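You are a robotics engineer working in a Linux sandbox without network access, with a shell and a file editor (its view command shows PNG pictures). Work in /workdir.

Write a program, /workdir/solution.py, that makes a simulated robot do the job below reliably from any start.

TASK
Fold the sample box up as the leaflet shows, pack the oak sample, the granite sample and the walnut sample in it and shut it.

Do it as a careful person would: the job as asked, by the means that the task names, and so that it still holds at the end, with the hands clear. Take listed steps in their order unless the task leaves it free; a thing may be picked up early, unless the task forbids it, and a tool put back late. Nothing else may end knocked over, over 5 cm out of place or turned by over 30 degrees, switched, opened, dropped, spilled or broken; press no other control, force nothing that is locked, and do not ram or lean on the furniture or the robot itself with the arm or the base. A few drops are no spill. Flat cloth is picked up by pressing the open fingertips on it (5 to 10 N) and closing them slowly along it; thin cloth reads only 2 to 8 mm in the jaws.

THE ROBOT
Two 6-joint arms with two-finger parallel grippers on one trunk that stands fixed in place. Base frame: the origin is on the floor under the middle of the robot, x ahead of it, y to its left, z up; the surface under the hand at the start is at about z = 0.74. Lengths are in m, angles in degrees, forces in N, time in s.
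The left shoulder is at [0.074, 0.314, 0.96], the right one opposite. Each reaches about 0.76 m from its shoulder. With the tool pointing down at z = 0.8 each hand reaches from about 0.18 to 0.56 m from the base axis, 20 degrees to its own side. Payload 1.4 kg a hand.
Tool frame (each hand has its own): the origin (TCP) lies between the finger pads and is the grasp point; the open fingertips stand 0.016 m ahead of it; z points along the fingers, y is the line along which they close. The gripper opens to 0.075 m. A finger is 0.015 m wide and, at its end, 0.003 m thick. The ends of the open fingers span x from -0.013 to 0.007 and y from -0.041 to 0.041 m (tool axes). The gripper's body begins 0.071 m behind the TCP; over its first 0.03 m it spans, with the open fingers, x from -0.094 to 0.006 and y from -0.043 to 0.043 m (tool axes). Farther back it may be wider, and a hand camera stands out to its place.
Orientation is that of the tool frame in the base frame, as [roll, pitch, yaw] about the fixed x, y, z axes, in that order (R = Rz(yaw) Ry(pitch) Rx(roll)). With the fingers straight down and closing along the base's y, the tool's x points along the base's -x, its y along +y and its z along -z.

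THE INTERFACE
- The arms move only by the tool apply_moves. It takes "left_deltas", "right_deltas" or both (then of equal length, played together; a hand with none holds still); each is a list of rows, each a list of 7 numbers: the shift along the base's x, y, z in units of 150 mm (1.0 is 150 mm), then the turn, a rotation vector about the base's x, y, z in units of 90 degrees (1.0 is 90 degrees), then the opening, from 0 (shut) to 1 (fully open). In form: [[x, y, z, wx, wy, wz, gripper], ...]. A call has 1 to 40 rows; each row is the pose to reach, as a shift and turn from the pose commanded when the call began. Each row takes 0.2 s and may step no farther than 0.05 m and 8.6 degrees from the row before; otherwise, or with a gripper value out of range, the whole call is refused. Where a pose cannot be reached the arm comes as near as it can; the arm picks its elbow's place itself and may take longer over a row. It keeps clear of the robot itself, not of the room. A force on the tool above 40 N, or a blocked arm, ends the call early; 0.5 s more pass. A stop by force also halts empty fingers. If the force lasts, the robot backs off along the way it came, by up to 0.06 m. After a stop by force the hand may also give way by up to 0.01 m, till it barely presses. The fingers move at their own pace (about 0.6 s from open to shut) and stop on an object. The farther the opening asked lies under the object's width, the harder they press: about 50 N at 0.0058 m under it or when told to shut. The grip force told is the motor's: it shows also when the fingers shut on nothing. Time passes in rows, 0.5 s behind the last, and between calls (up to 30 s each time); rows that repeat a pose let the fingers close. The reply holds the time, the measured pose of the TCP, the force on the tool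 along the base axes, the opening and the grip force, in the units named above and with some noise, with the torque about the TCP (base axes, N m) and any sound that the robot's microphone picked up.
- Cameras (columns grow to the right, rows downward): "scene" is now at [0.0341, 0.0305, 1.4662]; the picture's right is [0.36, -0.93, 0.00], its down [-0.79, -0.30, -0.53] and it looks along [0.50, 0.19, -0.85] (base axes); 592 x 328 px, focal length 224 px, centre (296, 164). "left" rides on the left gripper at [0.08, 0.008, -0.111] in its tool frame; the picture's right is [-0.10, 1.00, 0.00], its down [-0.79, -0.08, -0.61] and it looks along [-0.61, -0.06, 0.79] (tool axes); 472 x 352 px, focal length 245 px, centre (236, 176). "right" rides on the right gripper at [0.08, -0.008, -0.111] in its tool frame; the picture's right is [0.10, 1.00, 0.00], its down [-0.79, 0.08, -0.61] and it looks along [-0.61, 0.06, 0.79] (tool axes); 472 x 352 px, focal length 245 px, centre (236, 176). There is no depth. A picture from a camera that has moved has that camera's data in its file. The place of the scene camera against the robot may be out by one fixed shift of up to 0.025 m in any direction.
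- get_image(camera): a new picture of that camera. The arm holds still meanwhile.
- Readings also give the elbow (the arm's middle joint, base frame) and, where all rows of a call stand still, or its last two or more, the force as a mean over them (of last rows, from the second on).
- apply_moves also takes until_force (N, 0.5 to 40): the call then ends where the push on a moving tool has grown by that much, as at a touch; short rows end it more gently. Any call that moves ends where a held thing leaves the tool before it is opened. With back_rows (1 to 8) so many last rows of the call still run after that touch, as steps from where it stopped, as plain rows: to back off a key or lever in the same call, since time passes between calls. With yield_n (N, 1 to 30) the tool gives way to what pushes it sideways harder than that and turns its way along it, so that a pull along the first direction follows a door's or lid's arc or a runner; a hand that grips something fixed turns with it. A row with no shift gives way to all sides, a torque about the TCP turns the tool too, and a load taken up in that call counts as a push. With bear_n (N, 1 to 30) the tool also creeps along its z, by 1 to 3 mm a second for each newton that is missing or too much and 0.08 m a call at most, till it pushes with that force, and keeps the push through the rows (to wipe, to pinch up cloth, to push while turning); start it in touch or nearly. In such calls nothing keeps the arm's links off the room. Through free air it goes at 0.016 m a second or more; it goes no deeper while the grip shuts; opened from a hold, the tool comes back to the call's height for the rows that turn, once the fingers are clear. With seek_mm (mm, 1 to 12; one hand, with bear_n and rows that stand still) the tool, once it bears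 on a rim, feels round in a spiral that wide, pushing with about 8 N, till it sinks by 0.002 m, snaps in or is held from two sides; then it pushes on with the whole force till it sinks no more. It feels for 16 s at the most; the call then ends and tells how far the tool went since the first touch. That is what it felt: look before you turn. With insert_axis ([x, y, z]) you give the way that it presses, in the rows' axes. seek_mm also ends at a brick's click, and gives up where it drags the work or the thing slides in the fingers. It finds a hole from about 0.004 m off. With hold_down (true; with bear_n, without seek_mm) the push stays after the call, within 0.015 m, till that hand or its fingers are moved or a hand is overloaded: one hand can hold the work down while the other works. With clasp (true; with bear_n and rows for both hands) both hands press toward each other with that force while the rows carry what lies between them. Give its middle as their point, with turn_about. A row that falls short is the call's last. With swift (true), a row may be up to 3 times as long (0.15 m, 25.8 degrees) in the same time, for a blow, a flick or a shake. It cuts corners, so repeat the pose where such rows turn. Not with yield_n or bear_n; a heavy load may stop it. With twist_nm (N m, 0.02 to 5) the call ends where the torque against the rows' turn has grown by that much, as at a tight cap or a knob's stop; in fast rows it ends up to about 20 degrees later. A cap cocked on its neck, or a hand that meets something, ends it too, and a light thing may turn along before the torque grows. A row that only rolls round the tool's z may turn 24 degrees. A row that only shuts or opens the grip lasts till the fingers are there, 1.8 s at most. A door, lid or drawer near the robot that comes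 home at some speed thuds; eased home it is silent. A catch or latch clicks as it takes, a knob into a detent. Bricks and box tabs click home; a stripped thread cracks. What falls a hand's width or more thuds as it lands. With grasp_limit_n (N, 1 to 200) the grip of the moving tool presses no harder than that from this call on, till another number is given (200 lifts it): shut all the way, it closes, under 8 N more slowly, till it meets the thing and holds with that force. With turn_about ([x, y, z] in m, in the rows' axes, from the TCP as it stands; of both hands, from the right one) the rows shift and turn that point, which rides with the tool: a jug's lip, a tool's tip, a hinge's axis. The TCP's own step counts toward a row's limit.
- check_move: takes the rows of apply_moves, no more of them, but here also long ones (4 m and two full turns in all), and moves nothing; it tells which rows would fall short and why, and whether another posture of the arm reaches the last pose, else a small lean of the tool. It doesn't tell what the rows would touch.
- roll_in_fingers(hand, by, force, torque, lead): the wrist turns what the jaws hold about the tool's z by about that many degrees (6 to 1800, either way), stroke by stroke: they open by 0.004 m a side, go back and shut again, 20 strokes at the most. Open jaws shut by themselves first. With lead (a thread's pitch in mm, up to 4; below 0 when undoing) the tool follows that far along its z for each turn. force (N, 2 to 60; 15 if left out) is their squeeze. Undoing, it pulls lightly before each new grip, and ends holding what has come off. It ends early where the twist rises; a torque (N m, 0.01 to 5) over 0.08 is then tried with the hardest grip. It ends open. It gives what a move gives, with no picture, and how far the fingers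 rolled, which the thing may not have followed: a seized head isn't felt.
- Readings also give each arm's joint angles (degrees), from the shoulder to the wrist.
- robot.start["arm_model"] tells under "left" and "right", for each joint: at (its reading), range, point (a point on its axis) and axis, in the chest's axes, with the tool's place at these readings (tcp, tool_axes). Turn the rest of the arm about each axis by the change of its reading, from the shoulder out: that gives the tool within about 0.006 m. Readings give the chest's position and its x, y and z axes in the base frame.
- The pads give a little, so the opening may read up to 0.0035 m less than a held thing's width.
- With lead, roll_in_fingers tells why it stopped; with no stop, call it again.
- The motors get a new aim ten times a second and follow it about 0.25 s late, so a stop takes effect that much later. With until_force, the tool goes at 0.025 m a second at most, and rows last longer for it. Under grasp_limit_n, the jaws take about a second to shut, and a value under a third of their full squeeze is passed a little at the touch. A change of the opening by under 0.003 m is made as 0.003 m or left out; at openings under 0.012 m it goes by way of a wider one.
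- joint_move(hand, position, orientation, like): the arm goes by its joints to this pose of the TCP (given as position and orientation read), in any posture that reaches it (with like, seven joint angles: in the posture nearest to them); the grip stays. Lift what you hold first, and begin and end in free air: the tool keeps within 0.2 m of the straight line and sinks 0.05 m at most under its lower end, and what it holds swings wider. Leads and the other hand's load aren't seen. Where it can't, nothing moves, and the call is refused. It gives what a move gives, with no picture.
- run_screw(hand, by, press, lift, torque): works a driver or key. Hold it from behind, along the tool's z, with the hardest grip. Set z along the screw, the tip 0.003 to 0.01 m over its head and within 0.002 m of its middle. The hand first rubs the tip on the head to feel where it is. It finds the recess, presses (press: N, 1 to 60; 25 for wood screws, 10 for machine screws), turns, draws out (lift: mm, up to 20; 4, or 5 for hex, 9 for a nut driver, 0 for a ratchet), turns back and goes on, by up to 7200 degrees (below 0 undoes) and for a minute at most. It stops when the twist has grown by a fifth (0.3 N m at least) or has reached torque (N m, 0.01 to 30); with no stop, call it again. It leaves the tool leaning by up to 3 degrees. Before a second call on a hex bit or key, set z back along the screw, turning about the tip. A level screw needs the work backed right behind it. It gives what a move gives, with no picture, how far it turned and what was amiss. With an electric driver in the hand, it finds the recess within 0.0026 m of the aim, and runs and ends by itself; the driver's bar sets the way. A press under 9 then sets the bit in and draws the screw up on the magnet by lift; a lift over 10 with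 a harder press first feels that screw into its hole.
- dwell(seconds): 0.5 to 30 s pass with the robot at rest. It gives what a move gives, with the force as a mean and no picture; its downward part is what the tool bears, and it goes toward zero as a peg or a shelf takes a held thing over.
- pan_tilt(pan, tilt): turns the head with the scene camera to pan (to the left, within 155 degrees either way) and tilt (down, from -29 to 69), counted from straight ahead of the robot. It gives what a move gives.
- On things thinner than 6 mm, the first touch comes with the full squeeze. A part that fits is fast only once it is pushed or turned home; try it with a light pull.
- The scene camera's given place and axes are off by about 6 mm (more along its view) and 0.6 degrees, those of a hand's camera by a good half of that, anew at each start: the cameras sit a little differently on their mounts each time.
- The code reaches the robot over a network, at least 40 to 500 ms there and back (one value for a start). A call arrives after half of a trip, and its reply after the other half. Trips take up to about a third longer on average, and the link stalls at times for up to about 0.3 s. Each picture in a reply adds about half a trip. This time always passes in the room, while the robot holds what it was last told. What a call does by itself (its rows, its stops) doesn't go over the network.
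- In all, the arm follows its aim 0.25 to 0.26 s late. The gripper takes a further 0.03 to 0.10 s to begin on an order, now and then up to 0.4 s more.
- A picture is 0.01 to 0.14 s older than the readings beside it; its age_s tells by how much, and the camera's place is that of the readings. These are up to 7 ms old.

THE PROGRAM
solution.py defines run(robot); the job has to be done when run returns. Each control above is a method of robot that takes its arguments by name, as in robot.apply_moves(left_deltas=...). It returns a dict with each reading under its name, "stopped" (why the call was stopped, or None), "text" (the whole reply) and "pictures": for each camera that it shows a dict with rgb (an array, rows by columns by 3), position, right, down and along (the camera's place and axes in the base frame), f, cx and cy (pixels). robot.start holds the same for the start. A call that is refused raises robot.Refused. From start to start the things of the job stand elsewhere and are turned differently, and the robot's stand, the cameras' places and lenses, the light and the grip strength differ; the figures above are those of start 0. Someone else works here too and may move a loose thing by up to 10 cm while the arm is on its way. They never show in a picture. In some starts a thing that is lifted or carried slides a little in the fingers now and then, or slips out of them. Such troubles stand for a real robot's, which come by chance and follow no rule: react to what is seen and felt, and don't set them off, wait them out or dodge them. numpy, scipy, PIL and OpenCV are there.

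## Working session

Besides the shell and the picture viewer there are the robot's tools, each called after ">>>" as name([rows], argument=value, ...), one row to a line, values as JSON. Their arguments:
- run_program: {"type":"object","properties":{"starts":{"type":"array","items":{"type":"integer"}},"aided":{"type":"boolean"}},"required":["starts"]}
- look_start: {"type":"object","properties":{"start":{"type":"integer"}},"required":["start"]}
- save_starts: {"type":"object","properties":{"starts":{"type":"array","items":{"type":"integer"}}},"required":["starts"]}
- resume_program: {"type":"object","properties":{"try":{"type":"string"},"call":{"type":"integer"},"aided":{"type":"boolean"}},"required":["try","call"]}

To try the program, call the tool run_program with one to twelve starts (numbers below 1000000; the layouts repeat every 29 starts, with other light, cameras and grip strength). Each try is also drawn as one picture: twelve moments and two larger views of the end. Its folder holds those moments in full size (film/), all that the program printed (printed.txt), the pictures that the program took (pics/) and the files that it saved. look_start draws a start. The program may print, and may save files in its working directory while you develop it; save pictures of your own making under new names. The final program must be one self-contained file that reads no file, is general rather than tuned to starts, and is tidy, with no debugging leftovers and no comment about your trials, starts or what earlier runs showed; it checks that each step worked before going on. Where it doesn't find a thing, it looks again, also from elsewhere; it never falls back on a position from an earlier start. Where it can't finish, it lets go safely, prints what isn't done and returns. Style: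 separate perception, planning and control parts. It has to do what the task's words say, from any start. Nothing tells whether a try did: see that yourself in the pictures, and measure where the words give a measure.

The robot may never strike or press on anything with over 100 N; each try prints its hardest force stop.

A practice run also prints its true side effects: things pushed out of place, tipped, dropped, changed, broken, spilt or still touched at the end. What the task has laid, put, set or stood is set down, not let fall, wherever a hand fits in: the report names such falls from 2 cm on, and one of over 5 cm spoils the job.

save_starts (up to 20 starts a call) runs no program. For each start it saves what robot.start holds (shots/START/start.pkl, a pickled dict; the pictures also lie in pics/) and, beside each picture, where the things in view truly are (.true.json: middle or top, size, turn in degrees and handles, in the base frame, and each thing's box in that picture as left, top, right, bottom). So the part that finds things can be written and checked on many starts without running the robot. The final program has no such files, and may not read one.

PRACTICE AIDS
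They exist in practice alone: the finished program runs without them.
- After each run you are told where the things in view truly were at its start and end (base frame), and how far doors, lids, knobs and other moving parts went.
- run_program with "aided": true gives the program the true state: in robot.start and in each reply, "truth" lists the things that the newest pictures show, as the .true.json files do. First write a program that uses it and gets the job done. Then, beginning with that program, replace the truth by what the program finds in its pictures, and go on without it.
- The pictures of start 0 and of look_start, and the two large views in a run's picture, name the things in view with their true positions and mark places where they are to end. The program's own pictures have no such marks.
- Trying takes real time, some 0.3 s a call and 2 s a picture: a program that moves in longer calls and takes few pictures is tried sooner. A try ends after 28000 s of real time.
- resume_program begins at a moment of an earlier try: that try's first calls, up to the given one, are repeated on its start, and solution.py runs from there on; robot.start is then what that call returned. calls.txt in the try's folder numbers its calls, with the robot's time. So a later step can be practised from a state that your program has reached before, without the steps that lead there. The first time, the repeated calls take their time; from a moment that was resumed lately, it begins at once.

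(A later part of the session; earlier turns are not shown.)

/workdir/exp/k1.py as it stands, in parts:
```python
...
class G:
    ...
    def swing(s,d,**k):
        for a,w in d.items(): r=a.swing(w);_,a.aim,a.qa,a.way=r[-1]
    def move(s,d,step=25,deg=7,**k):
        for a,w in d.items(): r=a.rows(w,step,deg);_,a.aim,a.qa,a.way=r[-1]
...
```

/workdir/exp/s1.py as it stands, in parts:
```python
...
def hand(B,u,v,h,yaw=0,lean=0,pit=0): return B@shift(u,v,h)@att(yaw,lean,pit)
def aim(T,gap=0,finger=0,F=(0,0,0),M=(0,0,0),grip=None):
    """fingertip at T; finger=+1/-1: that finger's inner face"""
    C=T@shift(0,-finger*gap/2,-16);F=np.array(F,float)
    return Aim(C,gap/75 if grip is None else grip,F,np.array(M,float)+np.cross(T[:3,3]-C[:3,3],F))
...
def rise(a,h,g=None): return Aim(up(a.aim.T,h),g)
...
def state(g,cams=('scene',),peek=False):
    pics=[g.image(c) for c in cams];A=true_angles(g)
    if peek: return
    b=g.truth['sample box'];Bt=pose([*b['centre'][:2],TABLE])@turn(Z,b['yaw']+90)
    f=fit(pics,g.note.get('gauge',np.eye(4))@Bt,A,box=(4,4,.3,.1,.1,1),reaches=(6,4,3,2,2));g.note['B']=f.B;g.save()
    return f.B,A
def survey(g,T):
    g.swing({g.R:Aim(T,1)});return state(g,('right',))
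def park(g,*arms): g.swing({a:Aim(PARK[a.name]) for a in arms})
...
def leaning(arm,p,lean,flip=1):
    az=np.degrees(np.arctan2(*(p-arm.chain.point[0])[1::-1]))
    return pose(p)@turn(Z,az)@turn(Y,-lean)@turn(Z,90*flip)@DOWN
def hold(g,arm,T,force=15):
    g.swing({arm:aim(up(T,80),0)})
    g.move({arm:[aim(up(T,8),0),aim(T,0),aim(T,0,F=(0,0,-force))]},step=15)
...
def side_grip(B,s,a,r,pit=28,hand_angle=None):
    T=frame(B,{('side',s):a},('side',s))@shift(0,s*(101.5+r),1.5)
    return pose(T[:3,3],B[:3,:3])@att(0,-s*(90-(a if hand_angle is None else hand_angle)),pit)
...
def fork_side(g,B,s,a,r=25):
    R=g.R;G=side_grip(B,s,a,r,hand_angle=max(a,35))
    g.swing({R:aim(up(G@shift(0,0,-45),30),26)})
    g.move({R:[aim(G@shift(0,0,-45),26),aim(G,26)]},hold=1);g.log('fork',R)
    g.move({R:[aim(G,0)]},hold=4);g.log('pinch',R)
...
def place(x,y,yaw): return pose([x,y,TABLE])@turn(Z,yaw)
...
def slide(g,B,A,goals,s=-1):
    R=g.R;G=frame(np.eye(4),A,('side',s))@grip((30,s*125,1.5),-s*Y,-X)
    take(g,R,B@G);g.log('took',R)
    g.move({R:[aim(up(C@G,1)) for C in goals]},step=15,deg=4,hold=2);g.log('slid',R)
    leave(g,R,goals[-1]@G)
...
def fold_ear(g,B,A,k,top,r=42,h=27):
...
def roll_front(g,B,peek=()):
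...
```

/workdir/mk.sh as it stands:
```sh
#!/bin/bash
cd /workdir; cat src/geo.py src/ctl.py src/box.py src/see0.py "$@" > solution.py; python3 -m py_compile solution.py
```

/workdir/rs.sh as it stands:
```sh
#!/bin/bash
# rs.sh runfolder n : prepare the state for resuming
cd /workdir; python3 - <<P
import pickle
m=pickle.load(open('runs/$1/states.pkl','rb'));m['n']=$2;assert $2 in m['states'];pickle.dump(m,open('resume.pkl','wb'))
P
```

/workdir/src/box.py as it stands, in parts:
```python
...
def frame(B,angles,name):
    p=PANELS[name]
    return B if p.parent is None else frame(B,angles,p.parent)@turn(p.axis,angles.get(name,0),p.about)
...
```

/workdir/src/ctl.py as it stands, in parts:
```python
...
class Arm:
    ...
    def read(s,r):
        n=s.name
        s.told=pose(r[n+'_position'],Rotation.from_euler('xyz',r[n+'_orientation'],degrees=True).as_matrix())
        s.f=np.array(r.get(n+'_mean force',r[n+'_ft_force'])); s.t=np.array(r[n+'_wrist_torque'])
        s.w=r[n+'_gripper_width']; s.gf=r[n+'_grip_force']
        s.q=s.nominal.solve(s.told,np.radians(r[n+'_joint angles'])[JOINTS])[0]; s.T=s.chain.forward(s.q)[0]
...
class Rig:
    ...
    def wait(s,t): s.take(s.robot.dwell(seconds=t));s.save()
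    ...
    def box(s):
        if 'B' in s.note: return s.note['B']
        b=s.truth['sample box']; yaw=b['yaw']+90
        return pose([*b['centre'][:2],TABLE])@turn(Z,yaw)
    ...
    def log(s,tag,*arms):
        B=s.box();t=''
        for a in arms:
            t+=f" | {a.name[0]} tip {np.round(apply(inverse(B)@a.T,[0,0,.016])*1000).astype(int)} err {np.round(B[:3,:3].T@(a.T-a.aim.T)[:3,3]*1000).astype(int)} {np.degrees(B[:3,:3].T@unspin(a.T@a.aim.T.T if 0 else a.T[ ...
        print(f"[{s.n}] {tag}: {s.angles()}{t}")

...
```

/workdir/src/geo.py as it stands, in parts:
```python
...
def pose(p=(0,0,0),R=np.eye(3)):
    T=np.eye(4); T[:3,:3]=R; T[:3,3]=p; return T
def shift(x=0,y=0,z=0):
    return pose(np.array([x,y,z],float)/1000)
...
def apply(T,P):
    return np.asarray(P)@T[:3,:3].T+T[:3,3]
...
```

View /workdir/start0/pics/000_scene.png

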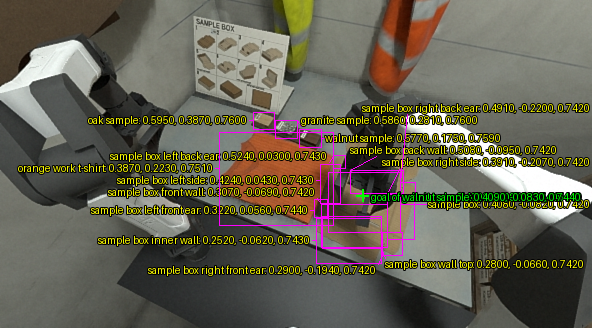

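```bash
cd /workdir; ls runs/042_start2 runs/042_start2/film; cat runs/042_start2/printed.txt | cut -c1-260; cat runs/038_start2/printed.txt | cut -c1-260; cat runs/037_start2/printed.txt | cut -c1-260;  cat runs/036_start2/printed.txt | cut -c1-260
```

```text
runs/042_start2:
calls.txt
film
film.pkl
film.png
pics
printed.txt
solution.py
states.pkl

runs/042_start2/film:
00_191s.png
01_207s.png
02_218s.png
03_231s.png
04_249s.png
05_249s.png
06_264s.png
07_264s.png
08_268s.png
09_271s.png
10_273s.png
11_277s.png
[111] ear 0: box [0.348, -0.422, 0.742] 90.0 t0 LFE=-10 LS=79 LBE=-10 | r tip [-117  133   21] err [1 1 0] [0 0 0] F [1 1 1] w4
[113] over: box [0.349, -0.422, 0.742] 90.0 t0 LS=75 RBE=-14 LBE=-10 | r tip [-34 103  28] err [6 1 0] [ 0 -1  0] F [-2 -3 -1] w14
[116] ear done: box [0.349, -0.422, 0.742] 90.0 t0 RFE=-14 LFE=91 RS=84 LS=74
[119] ear 4: box [0.349, -0.422, 0.742] 90.0 t0 RFE=-14 RS=84 LBE=-10 | r tip [-119 -133   24] err [-2  0  0] [0 1 0] F [-3 -3  2] w4
[121] over: box [0.347, -0.422, 0.742] 90.0 t0 RFE=170 RS=83 RBE=-14 | r tip [-29 -98  28] err [10  1  0] [ 0 -2  0] F [2 6 1] w14
[124] ear done: box [0.347, -0.422, 0.742] 90.0 t0 RFE=91 LFE=91 RS=80
[126] edge: box [0.347, -0.422, 0.744] 90.0 t1 RFE=91 LFE=91 LBE=-10 | r tip [-205   -3  -23] err [ 5  1 -1] [ 0 -1  0] F [-6  1 -2] w59
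[128] lifted: box [0.347, -0.422, 0.743] 90.0 t1 IW=10 WT=11 FW=45 RFE=91 LFE=91 LBE=-10 | r tip [-161   -3   62] err [-8  1 -5] [0 2 0] F [-7 -3 -1] w60
[130] roll: box [0.347, -0.422, 0.741] 90.0 t0 IW=12 WT=52 FW=102 RFE=148 LFE=140 RS=73 LS=71 | r tip [-64  -2  52] err [ 4 -2  2] [-1 -1  0] F [-7 -1  5] w60
[132] roll: box [0.347, -0.422, 0.741] 90.0 t0 IW=12 WT=56 FW=103 RFE=147 LFE=146 RS=71 LS=72 | r tip [-56  -2  53] err [ 5 -2 25] [-1 -3 -1] F [-4  3 24] w41
[134] roll: box [0.347, -0.422, 0.741] 90.0 t0 IW=8 WT=61 FW=103 RFE=149 LFE=150 RS=73 LS=72 | r tip [-51  -2  53] err [15 -2 35] [-1 -4 -1] F [ 4  4 30] w17
[136] squeezed: box [0.347, -0.422, 0.741] 90.0 t0 IW=8 WT=64 FW=102 RFE=152 LFE=152 RS=74 LS=74 | r tip [-46   0  51] err [26  0 37] [ 0 -6 -1] F [ 8  2 31] w0
[140] rolled: box [0.347, -0.422, 0.742] 90.0 t0 WT=35 FW=58 RFE=91 LFE=91 LS=74
[89] fork: box [0.397, -0.286, 0.742] -2.0 t0 RS=85 LS=32 | r tip [ -3 128  18] err [-3  5  3] [0 0 1] F [ 0  8 -1] w25
[90] pinch: box [0.398, -0.288, 0.741] -2.0 t0 RS=84 LS=33 | r tip [ -1 120  21] err [-1 -2  6] [-2  0  1] F [0 4 0] w2
[92] turned: box [0.405, -0.28, 0.741] -3.0 t0 RFE=-14 LFE=-20 RS=84 LS=147 RBE=-14 LBE=-20 | r tip [ 5 78 22] err [ 5 -1 11] [ 1 -2  0] F [-4  1 16] w6
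[95] free: box [0.405, -0.28, 0.742] -2.0 t0 RFE=-14 LFE=-10 RS=84 LS=80 RBE=-14 LBE=-10 | r tip [ -5  98 106] err [0 0 0] [0 0 0] F [ 2  0 -3] w25
[97] sides: box [0.405, -0.28, 0.742] -2.0 t0 RFE=-14 LFE=-10 RS=84 LS=80 RBE=-14
[100] took: box [0.406, -0.277, 0.742] -3.0 t0 RFE=-14 RS=84 LS=79 RBE=-14 LBE=-10 | r tip [  29 -102   24] err [-1  2 -1] [0 0 0] F [-2  0  2] w2
[101] slid: box [0.383, -0.422, 0.742] 90.0 t0 RFE=-14 RS=84 LS=79 RBE=-14 LBE=-10 | r tip [  87 -113   25] err [-1  0 -1] [0 0 0] F [ 6 -1 -1] w2
[105] turned: box [0.383, -0.422, 0.742] 90.0 t0 RFE=-14 LFE=-10 RS=84 LS=79 RBE=-14 LBE=-10
[107] hold: box [0.383, -0.422, 0.742] 90.0 t0 LFE=-10 RS=84 LS=79 RBE=-14 LBE=-10 | l tip [254   5  -1] err [ 4  5 -5] [ 1 -1  0] F [ 0  0 12] w0
[110] ear 1: box [0.383, -0.422, 0.742] 90.0 t0 LFE=-10 LS=78 LBE=-10 | r tip [-106  110   23] err [ 1 -1  1] [0 0 0] F [-1  1  2] w2
[112] over: box [0.383, -0.422, 0.742] 90.0 t0 LS=79 RBE=-14 LBE=-10 | r tip [-44  90  27] err [-1  0  0] [0 1 1] F [-3 -3 -2] w2
[117] ear done: box [0.383, -0.422, 0.742] 90.0 t0 LFE=81 RS=84 LS=79 RBE=-14 LBE=-10
Traceback (most recent call last):
  File "solution.py", line 491, in run
    fold_ear(g,B,A,('front ear',s),152);park(g,R);B,A=state(g);g.log('ear done')
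    ~~~~~~~~^^^^^^^^^^^^^^^^^^^^^^^^^^^
  File "solution.py", line 475, in fold_ear
    else: raise Trouble('no grip for ear')
          ^^^^^^^^^^^^^^^^^^^^^^^^^^^^^^^^
<run_path>.Trouble: no grip for ear
[79] fork: box [0.395, -0.291, 0.742] -2.0 t0 RFE=-7 RS=78 LS=32 RBE=-8 | r tip [  -1 -107   26] err [-1  0  0] [0 0 0] F [ 1 -2 -1] w25
[80] pinch: box [0.396, -0.289, 0.742] -2.0 t0 RFE=-7 RS=78 LS=32 RBE=-8 | r tip [  -1 -107   26] err [-1  0  0] [0 0 0] F [ 0 -1  2] w2
[82] turned: box [0.397, -0.288, 0.741] -2.0 t0 RFE=-28 RS=150 LS=32 RBE=-28 | r tip [  0 -81  16] err [ 0 -2  5] [ 0 -1 -1] F [-5 -4 14] w4
[85] free: box [0.397, -0.286, 0.742] -2.0 t0 RFE=-14 RS=85 LS=32 RBE=-14 | r tip [   0 -108  107] err [ 1 -1  1] [0 0 0] F [-1  1 -4] w25
Traceback (most recent call last):
  File "solution.py", line 453, in run
    fork_side(g,B,s,a)
    ~~~~~~~~~^^^^^^^^^
  File "solution.py", line 446, in fork_side
    g.swing({R:aim(up(G@shift(0,0,-45),50),26)})
    ~~~~~~~^^^^^^^^^^^^^^^^^^^^^^^^^^^^^^^^^^^^^
  File "solution.py", line 181, in swing
    res=s.play({a:a.swing(w) for a,w in aims.items()},hold+bool(lost))
                  ~~~~~~~^^^
  File "solution.py", line 119, in swing
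    if err>0.003: raise Trouble(f'{s.name} cannot reach {aim.T[:3,3]} {aim.T[:3,2]} q={np.degrees(q1).round()} err {err:.3f}')
                  ^^^^^^^^^^^^^^^^^^^^^^^^^^^^^^^^^^^^^^^^^^^^^^^^^^^^^^^^^^^^^^^^^^^^^^^^^^^^^^^^^^^^^^^^^^^^^^^^^^^^^^^^^^^^
<run_path>.Trouble: right cannot reach [ 0.386 -0.108  0.838] [ 0.313 -0.782 -0.539] q=[ 47.  66.  54.  87. 141.  52.] err 0.041
[50] hold: box [0.425, -0.307, 0.741] -35.0 t0  | l tip [ -6 115   0] err [-5 -3 -3] [0 1 0] F [ 7 -1 10] w0
[52] push: box [0.425, -0.307, 0.741] -35.0 t0  | r tip [  -1 -112    4] err [-1  2  1] [ 0  0 -1] F [-3 -7  4] w75
[54] up: box [0.428, -0.308, 0.746] -33.0 t2 LS=2 | r tip [ -3 112 236] err [ -3  18 -10] [3 1 0] F [-1 -3 -1] w75 | l tip [ -6 116   0] err [-6 -2 -4] [-1  1  0] F [ 2  1 12] w0
[56] down: box [0.428, -0.308, 0.745] -33.0 t2 LS=2 | r tip [  -6 -136   27] err [-6  1 -1] [1 1 0] F [ 3  0 -3] w75 | l tip [ -6 116   0] err [-6 -2 -4] [-1  1  0] F [ 1  1 11] w0
t 1.9761082857156147
[58] hooked: box [0.448, -0.275, 0.825] -36.0 t52 RS=5 LS=51 BW=14 | r tip [  3  -7 210] err [-3 -2  1] [0 1 0] F [-1 -3 -3] w75 | l tip [ -5 116   2] err [-5 -2 -2] [-1  1  0] F [-1  0 12] w0
[60] pinch: box [0.448, -0.272, 0.828] -37.0 t54 LFE=2 LS=52 BW=13 | r tip [  1 -32 190] err [1 2 5] [ 1 -1  1] F [3 0 1] w2 | l tip [ -5 115   3] err [-5 -2 -1] [-1  1  0] F [ 0  1 11] w0
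[62] top: box [0.463, -0.246, 0.847] -45.0 t71 LFE=4 RS=27 LS=65 BW=10 | r tip [ -7  44 227] err [ -7 -38  -2] [-9  2  1] F [ -3 -13   1] w2 | l tip [ -4 118   8] err [-4  1  4] [-3  1 -1] F [-1  4 12] w0
[66] held: box [0.439, -0.269, 0.825] -29.0 t36 RS=12 LS=32 BW=3 | r tip [  5 -59 164] err [ 5 -1 -1] [ 0 -2  0] F [0 1 0] w2
[68] over: box [0.408, -0.306, 0.778] -3.0 t19 RS=15 LS=32 | r tip [  49 -107   88] err [-2  2  2] [ 1  1 -1] F [-7  2  1] w2
[70] down: box [0.405, -0.298, 0.744] -2.0 t1 RS=32 LS=32 | r tip [   6 -127   21] err [-3  4  5] [ 2  1 -1] F [-3  3  2] w2
[-3.9  9.5  0.1 -0.  -0.  -2.3]
[72] turned: box [0.398, -0.29, 0.741] -2.0 t0 RFE=-17 RS=146 LS=32 RBE=-17 | r tip [  1 -77  17] err [1 2 3] [ 0 -1  0] F [-5 -3 13] w3
[75] free: box [0.395, -0.291, 0.742] -2.0 t0 RFE=-7 RS=78 LS=32 RBE=-8 | r tip [   8 -109  106] err [ 0  0 -1] [0 0 0] F [ 2  0 -3] w25
```

```bash
cd /workdir; ls v; ls runs/*/pics | grep -c png; python3 - <<'P'
import json
t=json.load(open('shots/2/pics/000_scene.true.json')) if __import__('os').path.exists('shots/2/pics/000_scene.true.json') else None
import glob;print(glob.glob('shots/2/*')+glob.glob('shots/2/*/*'))
print(json.dumps(t)[:5000])
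P
```

```text
a.png
armfit.py
avg.png
b.png
c.png
fits.pkl
flatfit.py
ik1.py
m.py
p.py
rect.py
refine.py
stiff.py
t.py
tips.py
tips2.py
393
['shots/2/start.pkl', 'shots/2/pics', 'shots/2/pics/000_scene.png', 'shots/2/pics/000_left.json', 'shots/2/pics/000_left.png', 'shots/2/pics/000_scene.json', 'shots/2/pics/000_scene.true.json', 'shots/2/pics/000_right.true.json', 'shots/2/pics/000_right.png', 'shots/2/pics/000_left.true.json', 'shots/2/pics/000_right.json']
{"time_s": 0.0, "things": [{"name": "sample box", "centre": [0.454, -0.297, 0.741], "size": [0.203, 0.153, 0.003], "yaw": -126.0, "tilt": 0, "foot_top_z": [0.74, 0.743], "box": [303, 138, 364, 184]}, {"name": "oak sample", "centre": [0.657, 0.135, 0.758], "size": [0.05, 0.075, 0.019], "yaw": -178.0, "tilt": 0, "foot_top_z": [0.749, 0.768], "box": [216, 135, 223, 144]}, {"name": "sample box inside", "top": [0.456, -0.298, 0.743], "size": [0.176, 0.116], "yaw": -126.0}, {"name": "granite sample", "centre": [0.661, 0.029, 0.758], "size": [0.05, 0.075, 0.019], "yaw": -178.0, "tilt": 0, "foot_top_z": [0.749, 0.768], "box": [229, 129, 251, 144]}, {"name": "walnut sample", "centre": [0.665, -0.077, 0.758], "size": [0.05, 0.075, 0.019], "yaw": -178.0, "tilt": 0, "foot_top_z": [0.749, 0.768], "box": [255, 122, 276, 138]}, {"name": "orange work t-shirt", "centre": [0.437, 0.073, 0.751], "corners": [[0.299, -0.084, 0.766], [0.574, -0.086, 0.747], [0.578, 0.237, 0.752], [0.295, 0.235, 0.75]], "top_z": 0.773, "own_corners": [[0.392, 0.23, 0.749], [0.484, 0.23, 0.75], [0.537, 0.128, 0.75], [0.336, 0.128, 0.75]], "lies_open": 0.28, "neck": [0.437, 0.256, 0.742], "box": [178, 146, 294, 243]}, {"name": "sample box inner wall", "centre": [0.328, -0.204, 0.741], "handles": [[0.315, -0.194, 0.741]], "moves": "turns", "axis": [0.59,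 0.8, 0.0], "pivot": [0.348, -0.218, 0.741], "now": -0.0, "shut_open": [90.0, 0.0], "box": [296, 181, 354, 210]}, {"name": "sample box wall top", "centre": [0.35, -0.22, 0.741], "moves": "turns", "axis": [0.59, 0.8, 0.0], "pivot": [0.353, -0.222, 0.741], "now": -0.0, "shut_open": [90.0, 0.0], "box": [300, 180, 354, 198]}, {"name": "sample box front wall", "centre": [0.373, -0.236, 0.741], "moves": "turns", "axis": [0.59, 0.8, 0.0], "pivot": [0.393, -0.251, 0.741], "now": -0.0, "shut_open": [90.0, 0.0], "box": [299, 169, 358, 197]}, {"name": "sample box right front ear", "centre": [0.297, -0.337, 0.741], "handles": [[0.281, -0.32, 0.741]], "moves": "turns", "axis": [0.59, 0.8, 0.0], "pivot": [0.32, -0.355, 0.741], "now": -0.0, "shut_open": [90.0, 0.0], "box": [355, 184, 371, 202]}, {"name": "sample box left front ear", "centre": [0.447, -0.134, 0.741], "handles": [[0.423, -0.129, 0.741]], "moves": "turns", "axis": [0.59, 0.8, 0.0], "pivot": [0.471, -0.151, 0.741], "now": -0.0, "shut_open": [90.0, 0.0], "box": [288, 165, 303, 181]}, {"name": "sample box right side", "centre": [0.379, -0.398, 0.741], "moves": "turns", "axis": [-0.8, 0.59, 0.0], "pivot": [0.394, -0.378, 0.741], "now": 0.0, "shut_open": [90.0, 0.0], "box": [358, 153, 377, 188]}, {"name": "sample box left side", "centre": [0.529, -0.195, 0.741], "moves": "turns", "axis": [0.8, -0.59, 0.0], "pivot": [0.515, -0.215, 0.741], "now": 0.0, "shut_open": [90.0, 0.0], "box": [291, 136, 315, 168]}, {"name": "sample box back wall", "centre": [0.536, -0.357, 0.741], "moves": "turns", "axis": [-0.59, -0.8, 0.0], "pivot": [0.516, -0.342, 0.741], "now": -0.0, "shut_open": [90.0, 0.0], "box": [315, 130, 360, 150]}, {"name": "sample box right back ear", "centre": [0.461, -0.458, 0.741], "handles": [[0.48, -0.467, 0.741]], "moves":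 "turns", "axis": [-0.59, -0.8, 0.0], "pivot": [0.438, -0.442, 0.741], "now": 0.0, "shut_open": [90.0, 0.0], "box": [366, 143, 378, 155]}, {"name": "sample box left back ear", "centre": [0.61, -0.255, 0.741], "handles": [[0.621, -0.275, 0.741]], "moves": "turns", "axis": [-0.59, -0.8, 0.0], "pivot": [0.589, -0.238, 0.741], "now": 0.0, "shut_open": [90.0, 0.0], "box": [304, 127, 318, 139]}]}
```

```bash
cd /workdir; cat >> exp/s1.py <<'E'
def turn_side(g,B,s,a0,top=163,r=32,press=22,cap=135):
    R=g.R;ax=B[:3,0]*s;f=np.interp
    def P(a,k=1,gap=0):
        F=f(a,[a0,110,cap],[4,6,12])*k
        return aim(side_grip(B,s,a,r),gap,F=-F*Z,M=ax*k*(min(.38,.1+(a-a0)/120)-F*r/1000*max(0,-np.cos(np.radians(a)))))
    def Q(a,F):
        T=side_grip(B,s,a,r,hand_angle=cap);n=frame(B,{('side',s):a},('side',s))[:3,2]
        return aim(pose(-.0015*n)@T,12,-1 if T[:3,1]@n>0 else 1,F=-F*Z)
    g.move({R:[P(a) for a in np.linspace(a0,cap,16)]},hold=2);g.log('turned',R)
    g.move({R:[Q(cap,14)]*3+[Q(a,f(a,[cap,top],[14,press])) for a in np.linspace(cap,top,8)]},hold=3);state(g,peek=1);g.log('pressed',R)
    g.move({R:[Q(a,f(a,[cap,top-4,top],[9,12,press])) for a in np.linspace(top,cap,6)]+[P(cap,.7)]},hold=3)
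    rest=top-66
    g.move({R:[P(a,k) for a,k in zip(np.linspace(cap,rest,8),np.linspace(.7,0,8))]+[P(rest,0,gap=25)]},hold=2)
    g.move({R:[rise(R,80)]});state(g);g.log('free',R)
E
cat > exp/r.py <<'E'
def run(robot):
    g=Rig(robot);L,R=g.L,g.R
    B,A=state(g)
    for s in (-1,1):
        fork_side(g,B,s,A['side',s],32);turn_side(g,B,s,A['side',s]);park(g,R);B,A=state(g);g.log('rest')
E
./mk.sh exp/s1.py exp/r.py; ./rs.sh 038_start2 96
```

```text
(no output)
```

>>> resume_program(try="038_start2", call=96, aided=true)

```text
start 2: the program ran to its end; ended at 244 s after 25 calls; force stops 0; side effects: none; picture: runs/044_start2/film.png
truly, at the start (base frame, m): sample box middle [0.454, -0.297, 0.741], turned -126.0 degrees; oak sample middle [0.657, 0.135, 0.758], turned -178.0 degrees; sample box inside top [0.456, -0.298, 0.743], turned -126.0 degrees; granite sample middle [0.661, 0.029, 0.758], turned -178.0 degrees; walnut sample middle [0.665, -0.077, 0.758], turned -178.0 degrees; orange work t-shirt middle [0.437, 0.073, 0.751], its own corners (two of the hem, then the upper outer ends) [[0.392, 0.23, 0.749], [0.484, 0.23, 0.75], [0.537, 0.128, 0.75], [0.336, 0.128, 0.75]], the middle of its top edge [0.437, 0.256, 0.742], 28% lying open; sample box inner wall middle [0.328, -0.204, 0.741], turned to -0.0 degrees (shut 90.0, open 0.0); sample box wall top middle [0.35, -0.22, 0.741], turned to -0.0 degrees (shut 90.0, open 0.0); sample box front wall middle [0.373, -0.236, 0.741], turned to -0.0 degrees (shut 90.0, open 0.0); sample box right front ear middle [0.297, -0.337, 0.741], turned to -0.0 degrees (shut 90.0, open 0.0); sample box left front ear middle [0.447, -0.134, 0.741], turned to -0.0 degrees (shut 90.0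, open 0.0); sample box right side middle [0.379, -0.398, 0.741], turned to 0.0 degrees (shut 90.0, open 0.0); sample box left side middle [0.529, -0.195, 0.741], turned to 0.0 degrees (shut 90.0, open 0.0); sample box back wall middle [0.536, -0.357, 0.741], turned to -0.0 degrees (shut 90.0, open 0.0); sample box right back ear middle [0.461, -0.458, 0.741], turned to 0.0 degrees (shut 90.0, open 0.0); sample box left back ear middle [0.61, -0.255, 0.741], turned to 0.0 degrees (shut 90.0, open 0.0)
truly, at the end (base frame, m): sample box middle [0.402, -0.273, 0.742], turned -93.0 degrees; oak sample middle [0.657, 0.135, 0.758], turned -178.0 degrees; sample box inside top [0.404, -0.273, 0.743], turned -93.0 degrees; granite sample middle [0.661, 0.029, 0.758], turned -178.0 degrees; walnut sample middle [0.665, -0.077, 0.758], turned -178.0 degrees; sample box right front ear middle [0.295, -0.378, 0.765], turned to -12.8 degrees (shut 90.0, open 0.0); sample box right side middle [0.397, -0.376, 0.766], turned to 84.9 degrees (shut 90.0, open 0.0); sample box wall top middle [0.273, -0.266, 0.742], turned to -0.0 degrees (shut 90.0, open 0.0); sample box inner wall middle [0.246, -0.265, 0.741], turned to -0.0 degrees (shut 90.0, open 0.0); sample box front wall middle [0.301, -0.268, 0.742], turned to -0.0 degrees (shut 90.0, open 0.0); sample box right back ear middle [0.497, -0.387, 0.765], turned to -13.0 degrees (shut 90.0, open 0.0); orange work t-shirt middle [0.437, 0.072, 0.751], its own corners (two of the hem, then the upper outer ends) [[0.392, 0.23, 0.749], [0.483, 0.23, 0.75], [0.537, 0.128, 0.75], [0.336, 0.128, 0.75]], the middle of its top edge [0.437, 0.256, 0.742], 28% lying open; sample box back wall middle [0.503, -0.278, 0.742], turned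 to 0.0 degrees (shut 90.0, open 0.0); sample box left side middle [0.407, -0.168, 0.766], turned to 82.8 degrees (shut 90.0, open 0.0); sample box right lid wing middle [0.597, -0.398, 0.742], turned to 0.0 degrees (shut 90.0, open 0.0); sample box left back ear middle [0.508, -0.169, 0.765], turned to -9.2 degrees (shut 90.0, open 0.0)
truly, parts that move: sample box inner wall turns from 90 (shut) to 0 (open) degrees: -0 at the start, -0 to -0 on the way, -0 at the end; sample box wall top turns from 90 (shut) to 0 (open) degrees: -0 at the start, -0 to -0 on the way, -0 at the end; sample box front wall turns from 90 (shut) to 0 (open) degrees: -0 at the start, -0 to 0.2 on the way, -0 at the end; sample box right front ear turns from 90 (shut) to 0 (open) degrees: -0 at the start, -28.4 to -0 on the way, -12.8 at the end; sample box left front ear turns from 90 (shut) to 0 (open) degrees: -0 at the start, -22.9 to -0 on the way, -9.1 at the end; sample box right side turns from 90 (shut) to 0 (open) degrees: 0 at the start, 0 to 146.6 on the way, 84.9 at the end; sample box left side turns from 90 (shut) to 0 (open) degrees: 0 at the start, 0 to 144.2 on the way, 82.8 at the end; sample box back wall turns from 90 (shut) to 0 (open) degrees: -0 at the start, -0 to 0.1 on the way, 0 at the end
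[99] fork: box [0.405, -0.28, 0.742] -2.0 t0 RFE=-14 LFE=-10 RS=84 LS=80 RBE=-14 | r tip [  -2 -104   32] err [-2  1 -2] [0 0 0] F [-4  0  0] w25
[100] pinch: box [0.406, -0.278, 0.742] -3.0 t0 RFE=-14 LFE=-10 RS=84 LS=79 RBE=-14 | r tip [  -2 -104   31] err [-1  1 -2] [0 0 0] F [-4  0  1] w2
[101] turned: box [0.404, -0.277, 0.741] -3.0 t0 RFE=-14 LFE=-10 RS=136 LS=79 RBE=-14 LBE=-10 | r tip [ -5 -79  21] err [-5  0 -3] [0 1 0] F [-2 -1 12] w2
[103] pressed: box [0.404, -0.277, 0.741] -3.0 t0 RFE=-28 LFE=-10 RS=147 LS=79 RBE=-28 LBE=-10 | r tip [ -8 -76  10] err [-7 -8  2] [-3  2  0] F [-1 -3 23] w12
[107] free: box [0.403, -0.272, 0.742] -2.0 t0 RFE=-13 LFE=-10 RS=85 LS=79 RBE=-13 LBE=-10 | r tip [   6 -106  114] err [1 1 1] [0 0 0] F [ 1  0 -3] w25
[109] rest: box [0.403, -0.272, 0.742] -2.0 t0 RFE=-13 LFE=-10 RS=85 LS=79 RBE=-13
[111] fork: box [0.403, -0.272, 0.742] -2.0 t0 LFE=-10 RS=85 LS=79 LBE=-10 | r tip [  0 107  31] err [ 0  0 -2] [0 0 0] F [-4 -1  2] w25
[112] pinch: box [0.403, -0.269, 0.742] -3.0 t0 RFE=-13 LFE=-10 RS=85 LS=78 LBE=-10 | r tip [  1 105  31] err [ 1 -2 -2] [-1  0  0] F [-3 -2  1] w2
[113] turned: box [0.403, -0.269, 0.741] -2.0 t0 RFE=-13 LFE=-10 RS=85 LS=136 RBE=-13 LBE=-10 | r tip [-3 78 22] err [-3 -1 -2] [0 0 0] F [ 1  0 13] w2
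[115] pressed: box [0.403, -0.269, 0.741] -2.0 t0 RFE=-13 LFE=-23 RS=85 LS=144 RBE=-13 LBE=-23 | r tip [-9 76  9] err [-8  9  1] [3 2 1] F [-1  2 23] w12
[119] free: box [0.402, -0.273, 0.742] -3.0 t0 RFE=-13 RS=85 LS=83 RBE=-13 LBE=-9 | r tip [  3 103 112] err [ 0  1 -1] [0 0 0] F [ 1  0 -2] w25
[121] rest: box [0.402, -0.273, 0.742] -3.0 t0 RFE=-13 RS=85 LS=83 RBE=-13 LBE=-9
```

```bash
cd /workdir; cat >> exp/s1.py <<'E'
def close_side(g,B,s,top=161,xi=43,press=26,u=0):
    R=g.R;f=np.interp;inward=-s*B[:3,1];t=np.tan(np.radians(180-top));lam=np.radians(35)
    last=(.1+t*xi)/(np.sin(lam)+t*np.cos(lam))-2.5
    def P(gap,F=0,push=0,dx=0,dz=0):
        T=hand(B,u,s*(101.5-xi-dx),3+dz,0,s*f(gap,[25,70],[35,22]),18)
        return aim(T@shift(-7,s*2.5,0),gap,-s,F=-F*Z+push*inward)
    g.swing({R:P(75,dx=-12,dz=60)})
    g.move({R:[P(75,dx=-12,dz=10),P(75,dz=4),P(75),P(75,press)]},step=12);g.log('anchored',R)
    gaps=np.linspace(75,last,17);push=lambda x:f(x,[last,35,70],[3,6,0])
    g.move({R:[P(x,press,push(x)) for x in gaps]},hold=4);state(g,peek=1);g.log('closed',R)
    g.move({R:[P(x,f(x,[last,40],[press,16]),push(x)/2) for x in gaps[::-1]]+[P(75),P(75,dx=-6,dz=60)]})
E
cat > exp/r.py <<'E'
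def run(robot):
    g=Rig(robot);L,R=g.L,g.R
    B,A=state(g)
    for s in (-1,1):
        close_side(g,B,s);park(g,R);B,A=state(g);g.log('rest')
E
./mk.sh exp/s1.py exp/r.py; ./rs.sh 038_start2 96
```

```text
(no output)
```

>>> resume_program(try="038_start2", call=96, aided=true)

```text
start 2: the program ran to its end; ended at 234 s after 15 calls; force stops 0; side effects: none; picture: runs/045_start2/film.png
truly, at the start (base frame, m): sample box middle [0.454, -0.297, 0.741], turned -126.0 degrees; oak sample middle [0.657, 0.135, 0.758], turned -178.0 degrees; sample box inside top [0.456, -0.298, 0.743], turned -126.0 degrees; granite sample middle [0.661, 0.029, 0.758], turned -178.0 degrees; walnut sample middle [0.665, -0.077, 0.758], turned -178.0 degrees; orange work t-shirt middle [0.437, 0.073, 0.751], its own corners (two of the hem, then the upper outer ends) [[0.392, 0.23, 0.749], [0.484, 0.23, 0.75], [0.537, 0.128, 0.75], [0.336, 0.128, 0.75]], the middle of its top edge [0.437, 0.256, 0.742], 28% lying open; sample box inner wall middle [0.328, -0.204, 0.741], turned to -0.0 degrees (shut 90.0, open 0.0); sample box wall top middle [0.35, -0.22, 0.741], turned to -0.0 degrees (shut 90.0, open 0.0); sample box front wall middle [0.373, -0.236, 0.741], turned to -0.0 degrees (shut 90.0, open 0.0); sample box right front ear middle [0.297, -0.337, 0.741], turned to -0.0 degrees (shut 90.0, open 0.0); sample box left front ear middle [0.447, -0.134, 0.741], turned to -0.0 degrees (shut 90.0, open 0.0); sample box right side middle [0.379, -0.398, 0.741], turned to 0.0 degrees (shut 90.0, open 0.0); sample box left side middle [0.529, -0.195, 0.741], turned to 0.0 degrees (shut 90.0, open 0.0); sample box back wall middle [0.536, -0.357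, 0.741], turned to -0.0 degrees (shut 90.0, open 0.0); sample box right back ear middle [0.461, -0.458, 0.741], turned to 0.0 degrees (shut 90.0, open 0.0); sample box left back ear middle [0.61, -0.255, 0.741], turned to 0.0 degrees (shut 90.0, open 0.0)
truly, at the end (base frame, m): sample box middle [0.405, -0.281, 0.741], turned -92.0 degrees; oak sample middle [0.657, 0.135, 0.758], turned -178.0 degrees; sample box inside top [0.407, -0.281, 0.743], turned -92.0 degrees; granite sample middle [0.661, 0.029, 0.758], turned -178.0 degrees; walnut sample middle [0.665, -0.077, 0.758], turned -178.0 degrees; sample box right front ear middle [0.3, -0.387, 0.766], turned to -13.4 degrees (shut 90.0, open 0.0); sample box right side middle [0.401, -0.384, 0.766], turned to 86.3 degrees (shut 90.0, open 0.0); sample box wall top middle [0.276, -0.277, 0.742], turned to -0.0 degrees (shut 90.0, open 0.0); sample box inner wall middle [0.249, -0.276, 0.742], turned to -0.0 degrees (shut 90.0, open 0.0); sample box front wall middle [0.304, -0.278, 0.742], turned to 0.2 degrees (shut 90.0, open 0.0); sample box right back ear middle [0.501, -0.394, 0.765], turned to -13.6 degrees (shut 90.0, open 0.0); orange work t-shirt middle [0.437, 0.072, 0.751], its own corners (two of the hem, then the upper outer ends) [[0.392, 0.23, 0.749], [0.483, 0.23, 0.75], [0.537, 0.128, 0.75], [0.336, 0.128, 0.75]], the middle of its top edge [0.437, 0.256, 0.742], 28% lying open; sample box left side middle [0.409, -0.177, 0.766], turned to 82.5 degrees (shut 90.0, open 0.0); sample box back wall middle [0.506, -0.285, 0.742], turned to 0.1 degrees (shut 90.0, open 0.0); sample box right lid wing middle [0.601, -0.404, 0.742], turned to -0.0 degrees (shut 90.0, open 0.0); sample box left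 back ear middle [0.509, -0.176, 0.765], turned to -9.8 degrees (shut 90.0, open 0.0)
truly, parts that move: sample box inner wall turns from 90 (shut) to 0 (open) degrees: -0 at the start, -0 to -0 on the way, -0 at the end; sample box wall top turns from 90 (shut) to 0 (open) degrees: -0 at the start, -0 to -0 on the way, -0 at the end; sample box front wall turns from 90 (shut) to 0 (open) degrees: -0 at the start, -0 to 0.2 on the way, 0.2 at the end; sample box right front ear turns from 90 (shut) to 0 (open) degrees: -0 at the start, -31.4 to -0 on the way, -13.4 at the end; sample box left front ear turns from 90 (shut) to 0 (open) degrees: -0 at the start, -26.2 to -0 on the way, -9.8 at the end; sample box right side turns from 90 (shut) to 0 (open) degrees: 0 at the start, 0 to 149.4 on the way, 86.3 at the end; sample box left side turns from 90 (shut) to 0 (open) degrees: 0 at the start, 0 to 145.7 on the way, 82.5 at the end; sample box back wall turns from 90 (shut) to 0 (open) degrees: -0 at the start, -0 to 0.1 on the way, 0.1 at the end
[99] anchored: box [0.405, -0.28, 0.741] -2.0 t0 RFE=-14 LFE=-10 RS=84 LS=79 RBE=-14 | r tip [ -4 -94  14] err [-10   1  -6] [0 2 0] F [ 1 -1 25] w74
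[101] closed: box [0.405, -0.28, 0.741] -2.0 t0 RFE=-31 LFE=-10 RS=149 LS=79 RBE=-32 LBE=-10 | r tip [  2 -70  10] err [-5 -5 -1] [-3  2  1] F [ 0 -4 25] w17
[104] rest: box [0.405, -0.28, 0.741] -2.0 t0 RFE=-13 LFE=-10 RS=86 LS=79 RBE=-14
[106] anchored: box [0.405, -0.28, 0.741] -2.0 t0 LFE=-10 RS=86 LS=79 RBE=-14 LBE=-10 | r tip [-3 93 14] err [-10  -2  -6] [0 2 0] F [ 0 -1 27] w74
[108] closed: box [0.405, -0.281, 0.741] -2.0 t0 RFE=-13 LFE=-26 RS=86 LS=146 RBE=-14 LBE=-26 | r tip [-1 68  8] err [-7  2 -3] [2 2 0] F [ 1  3 25] w16
[111] rest: box [0.405, -0.281, 0.741] -2.0 t0 RFE=-13 RS=86 LS=82 RBE=-14 LBE=-10
```

```bash
cd /workdir; python3 - <<'P'
s=open('exp/s1.py').read()
s=s.replace("def close_side(g,B,s,top=161,xi=43,press=26,u=0):","def close_side(g,B,s,top=161,xi=43,press=26,u=0,wait=0):")
s=s.replace("state(g,peek=1);g.log('closed',R)\n","state(g,peek=1);g.log('closed',R)\n    if wait: g.wait(wait);state(g,peek=1);g.log('waited',R)\n")
open('exp/s1.py','w').write(s)
P
cat > exp/r.py <<'E'
def run(robot):
    g=Rig(robot);L,R=g.L,g.R
    B,A=state(g)
    for s,kw in ((1,dict(wait=30)),(-1,dict(xi=50,press=32,top=168))):
        close_side(g,B,s,**kw);park(g,R);B,A=state(g);g.log('rest')
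    g.wait(30);B,A=state(g);g.log('rest')
E
./mk.sh exp/s1.py exp/r.py; ./rs.sh 038_start2 96
```

```text
(no output)
```

>>> resume_program(try="038_start2", call=96, aided=true)

```text
start 2: the program ran to its end; ended at 296 s after 19 calls; force stops 0; side effects: none; picture: runs/046_start2/film.png
truly, at the start (base frame, m): sample box middle [0.454, -0.297, 0.741], turned -126.0 degrees; oak sample middle [0.657, 0.135, 0.758], turned -178.0 degrees; sample box inside top [0.456, -0.298, 0.743], turned -126.0 degrees; granite sample middle [0.661, 0.029, 0.758], turned -178.0 degrees; walnut sample middle [0.665, -0.077, 0.758], turned -178.0 degrees; orange work t-shirt middle [0.437, 0.073, 0.751], its own corners (two of the hem, then the upper outer ends) [[0.392, 0.23, 0.749], [0.484, 0.23, 0.75], [0.537, 0.128, 0.75], [0.336, 0.128, 0.75]], the middle of its top edge [0.437, 0.256, 0.742], 28% lying open; sample box inner wall middle [0.328, -0.204, 0.741], turned to -0.0 degrees (shut 90.0, open 0.0); sample box wall top middle [0.35, -0.22, 0.741], turned to -0.0 degrees (shut 90.0, open 0.0); sample box front wall middle [0.373, -0.236, 0.741], turned to -0.0 degrees (shut 90.0, open 0.0); sample box right front ear middle [0.297, -0.337, 0.741], turned to -0.0 degrees (shut 90.0, open 0.0); sample box left front ear middle [0.447, -0.134, 0.741], turned to -0.0 degrees (shut 90.0, open 0.0); sample box right side middle [0.379, -0.398, 0.741], turned to 0.0 degrees (shut 90.0, open 0.0); sample box left side middle [0.529, -0.195, 0.741], turned to 0.0 degrees (shut 90.0, open 0.0); sample box back wall middle [0.536, -0.357, 0.741], turned to -0.0 degrees (shut 90.0, open 0.0); sample box right back ear middle [0.461, -0.458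, 0.741], turned to 0.0 degrees (shut 90.0, open 0.0); sample box left back ear middle [0.61, -0.255, 0.741], turned to 0.0 degrees (shut 90.0, open 0.0)
truly, at the end (base frame, m): sample box middle [0.405, -0.28, 0.742], turned -92.0 degrees; oak sample middle [0.657, 0.135, 0.758], turned -178.0 degrees; sample box inside top [0.406, -0.28, 0.743], turned -92.0 degrees; granite sample middle [0.661, 0.029, 0.758], turned -178.0 degrees; walnut sample middle [0.665, -0.077, 0.758], turned -178.0 degrees; sample box right front ear middle [0.3, -0.388, 0.766], turned to -21.5 degrees (shut 90.0, open 0.0); sample box right side middle [0.401, -0.382, 0.766], turned to 88.3 degrees (shut 90.0, open 0.0); sample box wall top middle [0.276, -0.274, 0.742], turned to -0.0 degrees (shut 90.0, open 0.0); sample box inner wall middle [0.248, -0.273, 0.742], turned to -0.0 degrees (shut 90.0, open 0.0); sample box front wall middle [0.303, -0.275, 0.742], turned to 0.2 degrees (shut 90.0, open 0.0); sample box right back ear middle [0.499, -0.396, 0.766], turned to -21.5 degrees (shut 90.0, open 0.0); orange work t-shirt middle [0.437, 0.072, 0.751], its own corners (two of the hem, then the upper outer ends) [[0.392, 0.23, 0.749], [0.483, 0.23, 0.75], [0.537, 0.128, 0.75], [0.336, 0.128, 0.75]], the middle of its top edge [0.437, 0.256, 0.742], 28% lying open; sample box left side middle [0.409, -0.179, 0.766], turned to 91.5 degrees (shut 90.0, open 0.0); sample box back wall middle [0.506, -0.284, 0.742], turned to 0.1 degrees (shut 90.0, open 0.0); sample box right lid wing middle [0.6, -0.403, 0.742], turned to -0.0 degrees (shut 90.0, open 0.0); sample box left back ear middle [0.506, -0.169, 0.766], turned to -29.6 degrees (shut 90.0, open 0.0)
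truly, parts that move: sample box inner wall turns from 90 (shut) to 0 (open) degrees: -0 at the start, -0 to -0 on the way, -0 at the end; sample box wall top turns from 90 (shut) to 0 (open) degrees: -0 at the start, -0 to -0 on the way, -0 at the end; sample box front wall turns from 90 (shut) to 0 (open) degrees: -0 at the start, -0 to 0.2 on the way, 0.2 at the end; sample box right front ear turns from 90 (shut) to 0 (open) degrees: -0 at the start, -41.1 to -0 on the way, -21.5 at the end; sample box left front ear turns from 90 (shut) to 0 (open) degrees: -0 at the start, -53.9 to -0 on the way, -29.6 at the end; sample box right side turns from 90 (shut) to 0 (open) degrees: 0 at the start, 0 to 152.5 on the way, 88.3 at the end; sample box left side turns from 90 (shut) to 0 (open) degrees: 0 at the start, 0 to 153.1 on the way, 91.5 at the end; sample box back wall turns from 90 (shut) to 0 (open) degrees: -0 at the start, -0 to 0.1 on the way, 0.1 at the end
[99] anchored: box [0.405, -0.28, 0.741] -2.0 t0 LFE=-10 RS=84 LS=79 RBE=-14 LBE=-10 | r tip [-3 92 14] err [-9 -3 -6] [0 2 0] F [ 1  0 26] w74
[101] closed: box [0.405, -0.28, 0.741] -2.0 t0 RFE=-14 LFE=-26 RS=84 LS=147 RBE=-14 LBE=-26 | r tip [-1 69  8] err [-8  3 -2] [2 2 0] F [ 0  3 26] w16
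[103] waited: box [0.405, -0.28, 0.741] -2.0 t0 RFE=-14 LFE=-54 RS=84 LS=153 RBE=-14 LBE=-54 | r tip [-1 68  7] err [-8  2 -3] [3 2 0] F [ 1  3 24] w14
[106] rest: box [0.405, -0.28, 0.742] -2.0 t0 RFE=-14 RS=84 LS=92 RBE=-14 LBE=-30
[108] anchored: box [0.405, -0.28, 0.741] -2.0 t0 RFE=-14 RS=84 LS=92 RBE=-14 LBE=-30 | r tip [ -4 -86  13] err [-10   2  -7] [0 2 0] F [ 0 -2 31] w74
[110] closed: box [0.405, -0.28, 0.741] -2.0 t0 RFE=-41 RS=152 LS=92 RBE=-41 LBE=-30 | r tip [  0 -66   8] err [-6 -8 -2] [-4  2  1] F [ 1 -5 29] w14
[113] rest: box [0.405, -0.28, 0.742] -2.0 t0 RFE=-22 RS=88 LS=92 RBE=-22 LBE=-30
[115] rest: box [0.405, -0.28, 0.742] -2.0 t0 RFE=-22 RS=88 LS=92 RBE=-22 LBE=-30
```

```bash
cd /workdir; sed -n '/^def run(robot)/,$p' runs/039_start2/solution.py; sed -n '/^def run(robot)/,$p' runs/042_start2/solution.py; sed -n '/^def run(robot)/,$p' runs/036_start2/solution.py; tail -3 runs/046_start2/calls.txt
```

```text
def run(robot):
    g=Rig(robot);L,R=g.L,g.R
    B,A=state(g)
    slide(g,B,A,[place(.38,-.42,20),place(.355,-.42,90)])
    park(g,R);B,A=state(g);g.log('turned')
    hold(g,L,leaning(L,apply(B,[.25,0,.004]),30),10);g.log('hold',L)
    for s in (1,-1):
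        fold_ear(g,B,A,('front ear',s),158);park(g,R);B,A=state(g);g.log('ear done')
    roll_front(g,B);park(g,R);B,A=state(g);g.log('rolled')
def run(robot):
    g=Rig(robot);L,R=g.L,g.R
    B,A=state(g);A['front ear',-1]=-13.7
    for s in (1,-1):
        fold_ear(g,B,A,('front ear',s),165);B,A=survey(g,hand(B,-60,0,150,-90,0,10));g.log('ear done')
    roll_front(g,B);B,A=survey(g,hand(B,-60,0,150,-90,0,10));g.log('rolled')
def run(robot):
    g=Rig(robot);L,R=g.L,g.R;B=g.box()
    crease_left(g,B)
    carry(g,pose([.41,-.30,TABLE]))
    turn_side(g,g.box(),-1,35,150,25)
113 264.6 s get_image
114 295.3 s dwell
115 295.4 s get_image
```

```bash
cd /workdir; cat > exp/r.py <<'E'
def run(robot):
    g=Rig(robot);L,R=g.L,g.R
    B,A=state(g)
    slide(g,B,A,[place(.38,-.42,20),place(.355,-.42,90)])
    B,A=survey(g,hand(g.box(),-60,0,150,-90,0,10));park(g,R);B,A=state(g);g.log('turned')
    hold(g,L,leaning(L,apply(B,[.25,0,.004]),30),10);g.log('hold',L)
    A['front ear',-1]=-22;A['front ear',1]=-30
    for s in (1,-1):
        fold_ear(g,B,A,('front ear',s),160);B,A=survey(g,hand(B,-60,0,150,-90,0,10));g.log('ear done')
    roll_front(g,B);B,A=survey(g,hand(B,-60,0,150,-90,0,10));g.log('rolled')
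E
./mk.sh exp/s1.py exp/r.py; ./rs.sh 046_start2 114
```

```text
(no output)
```

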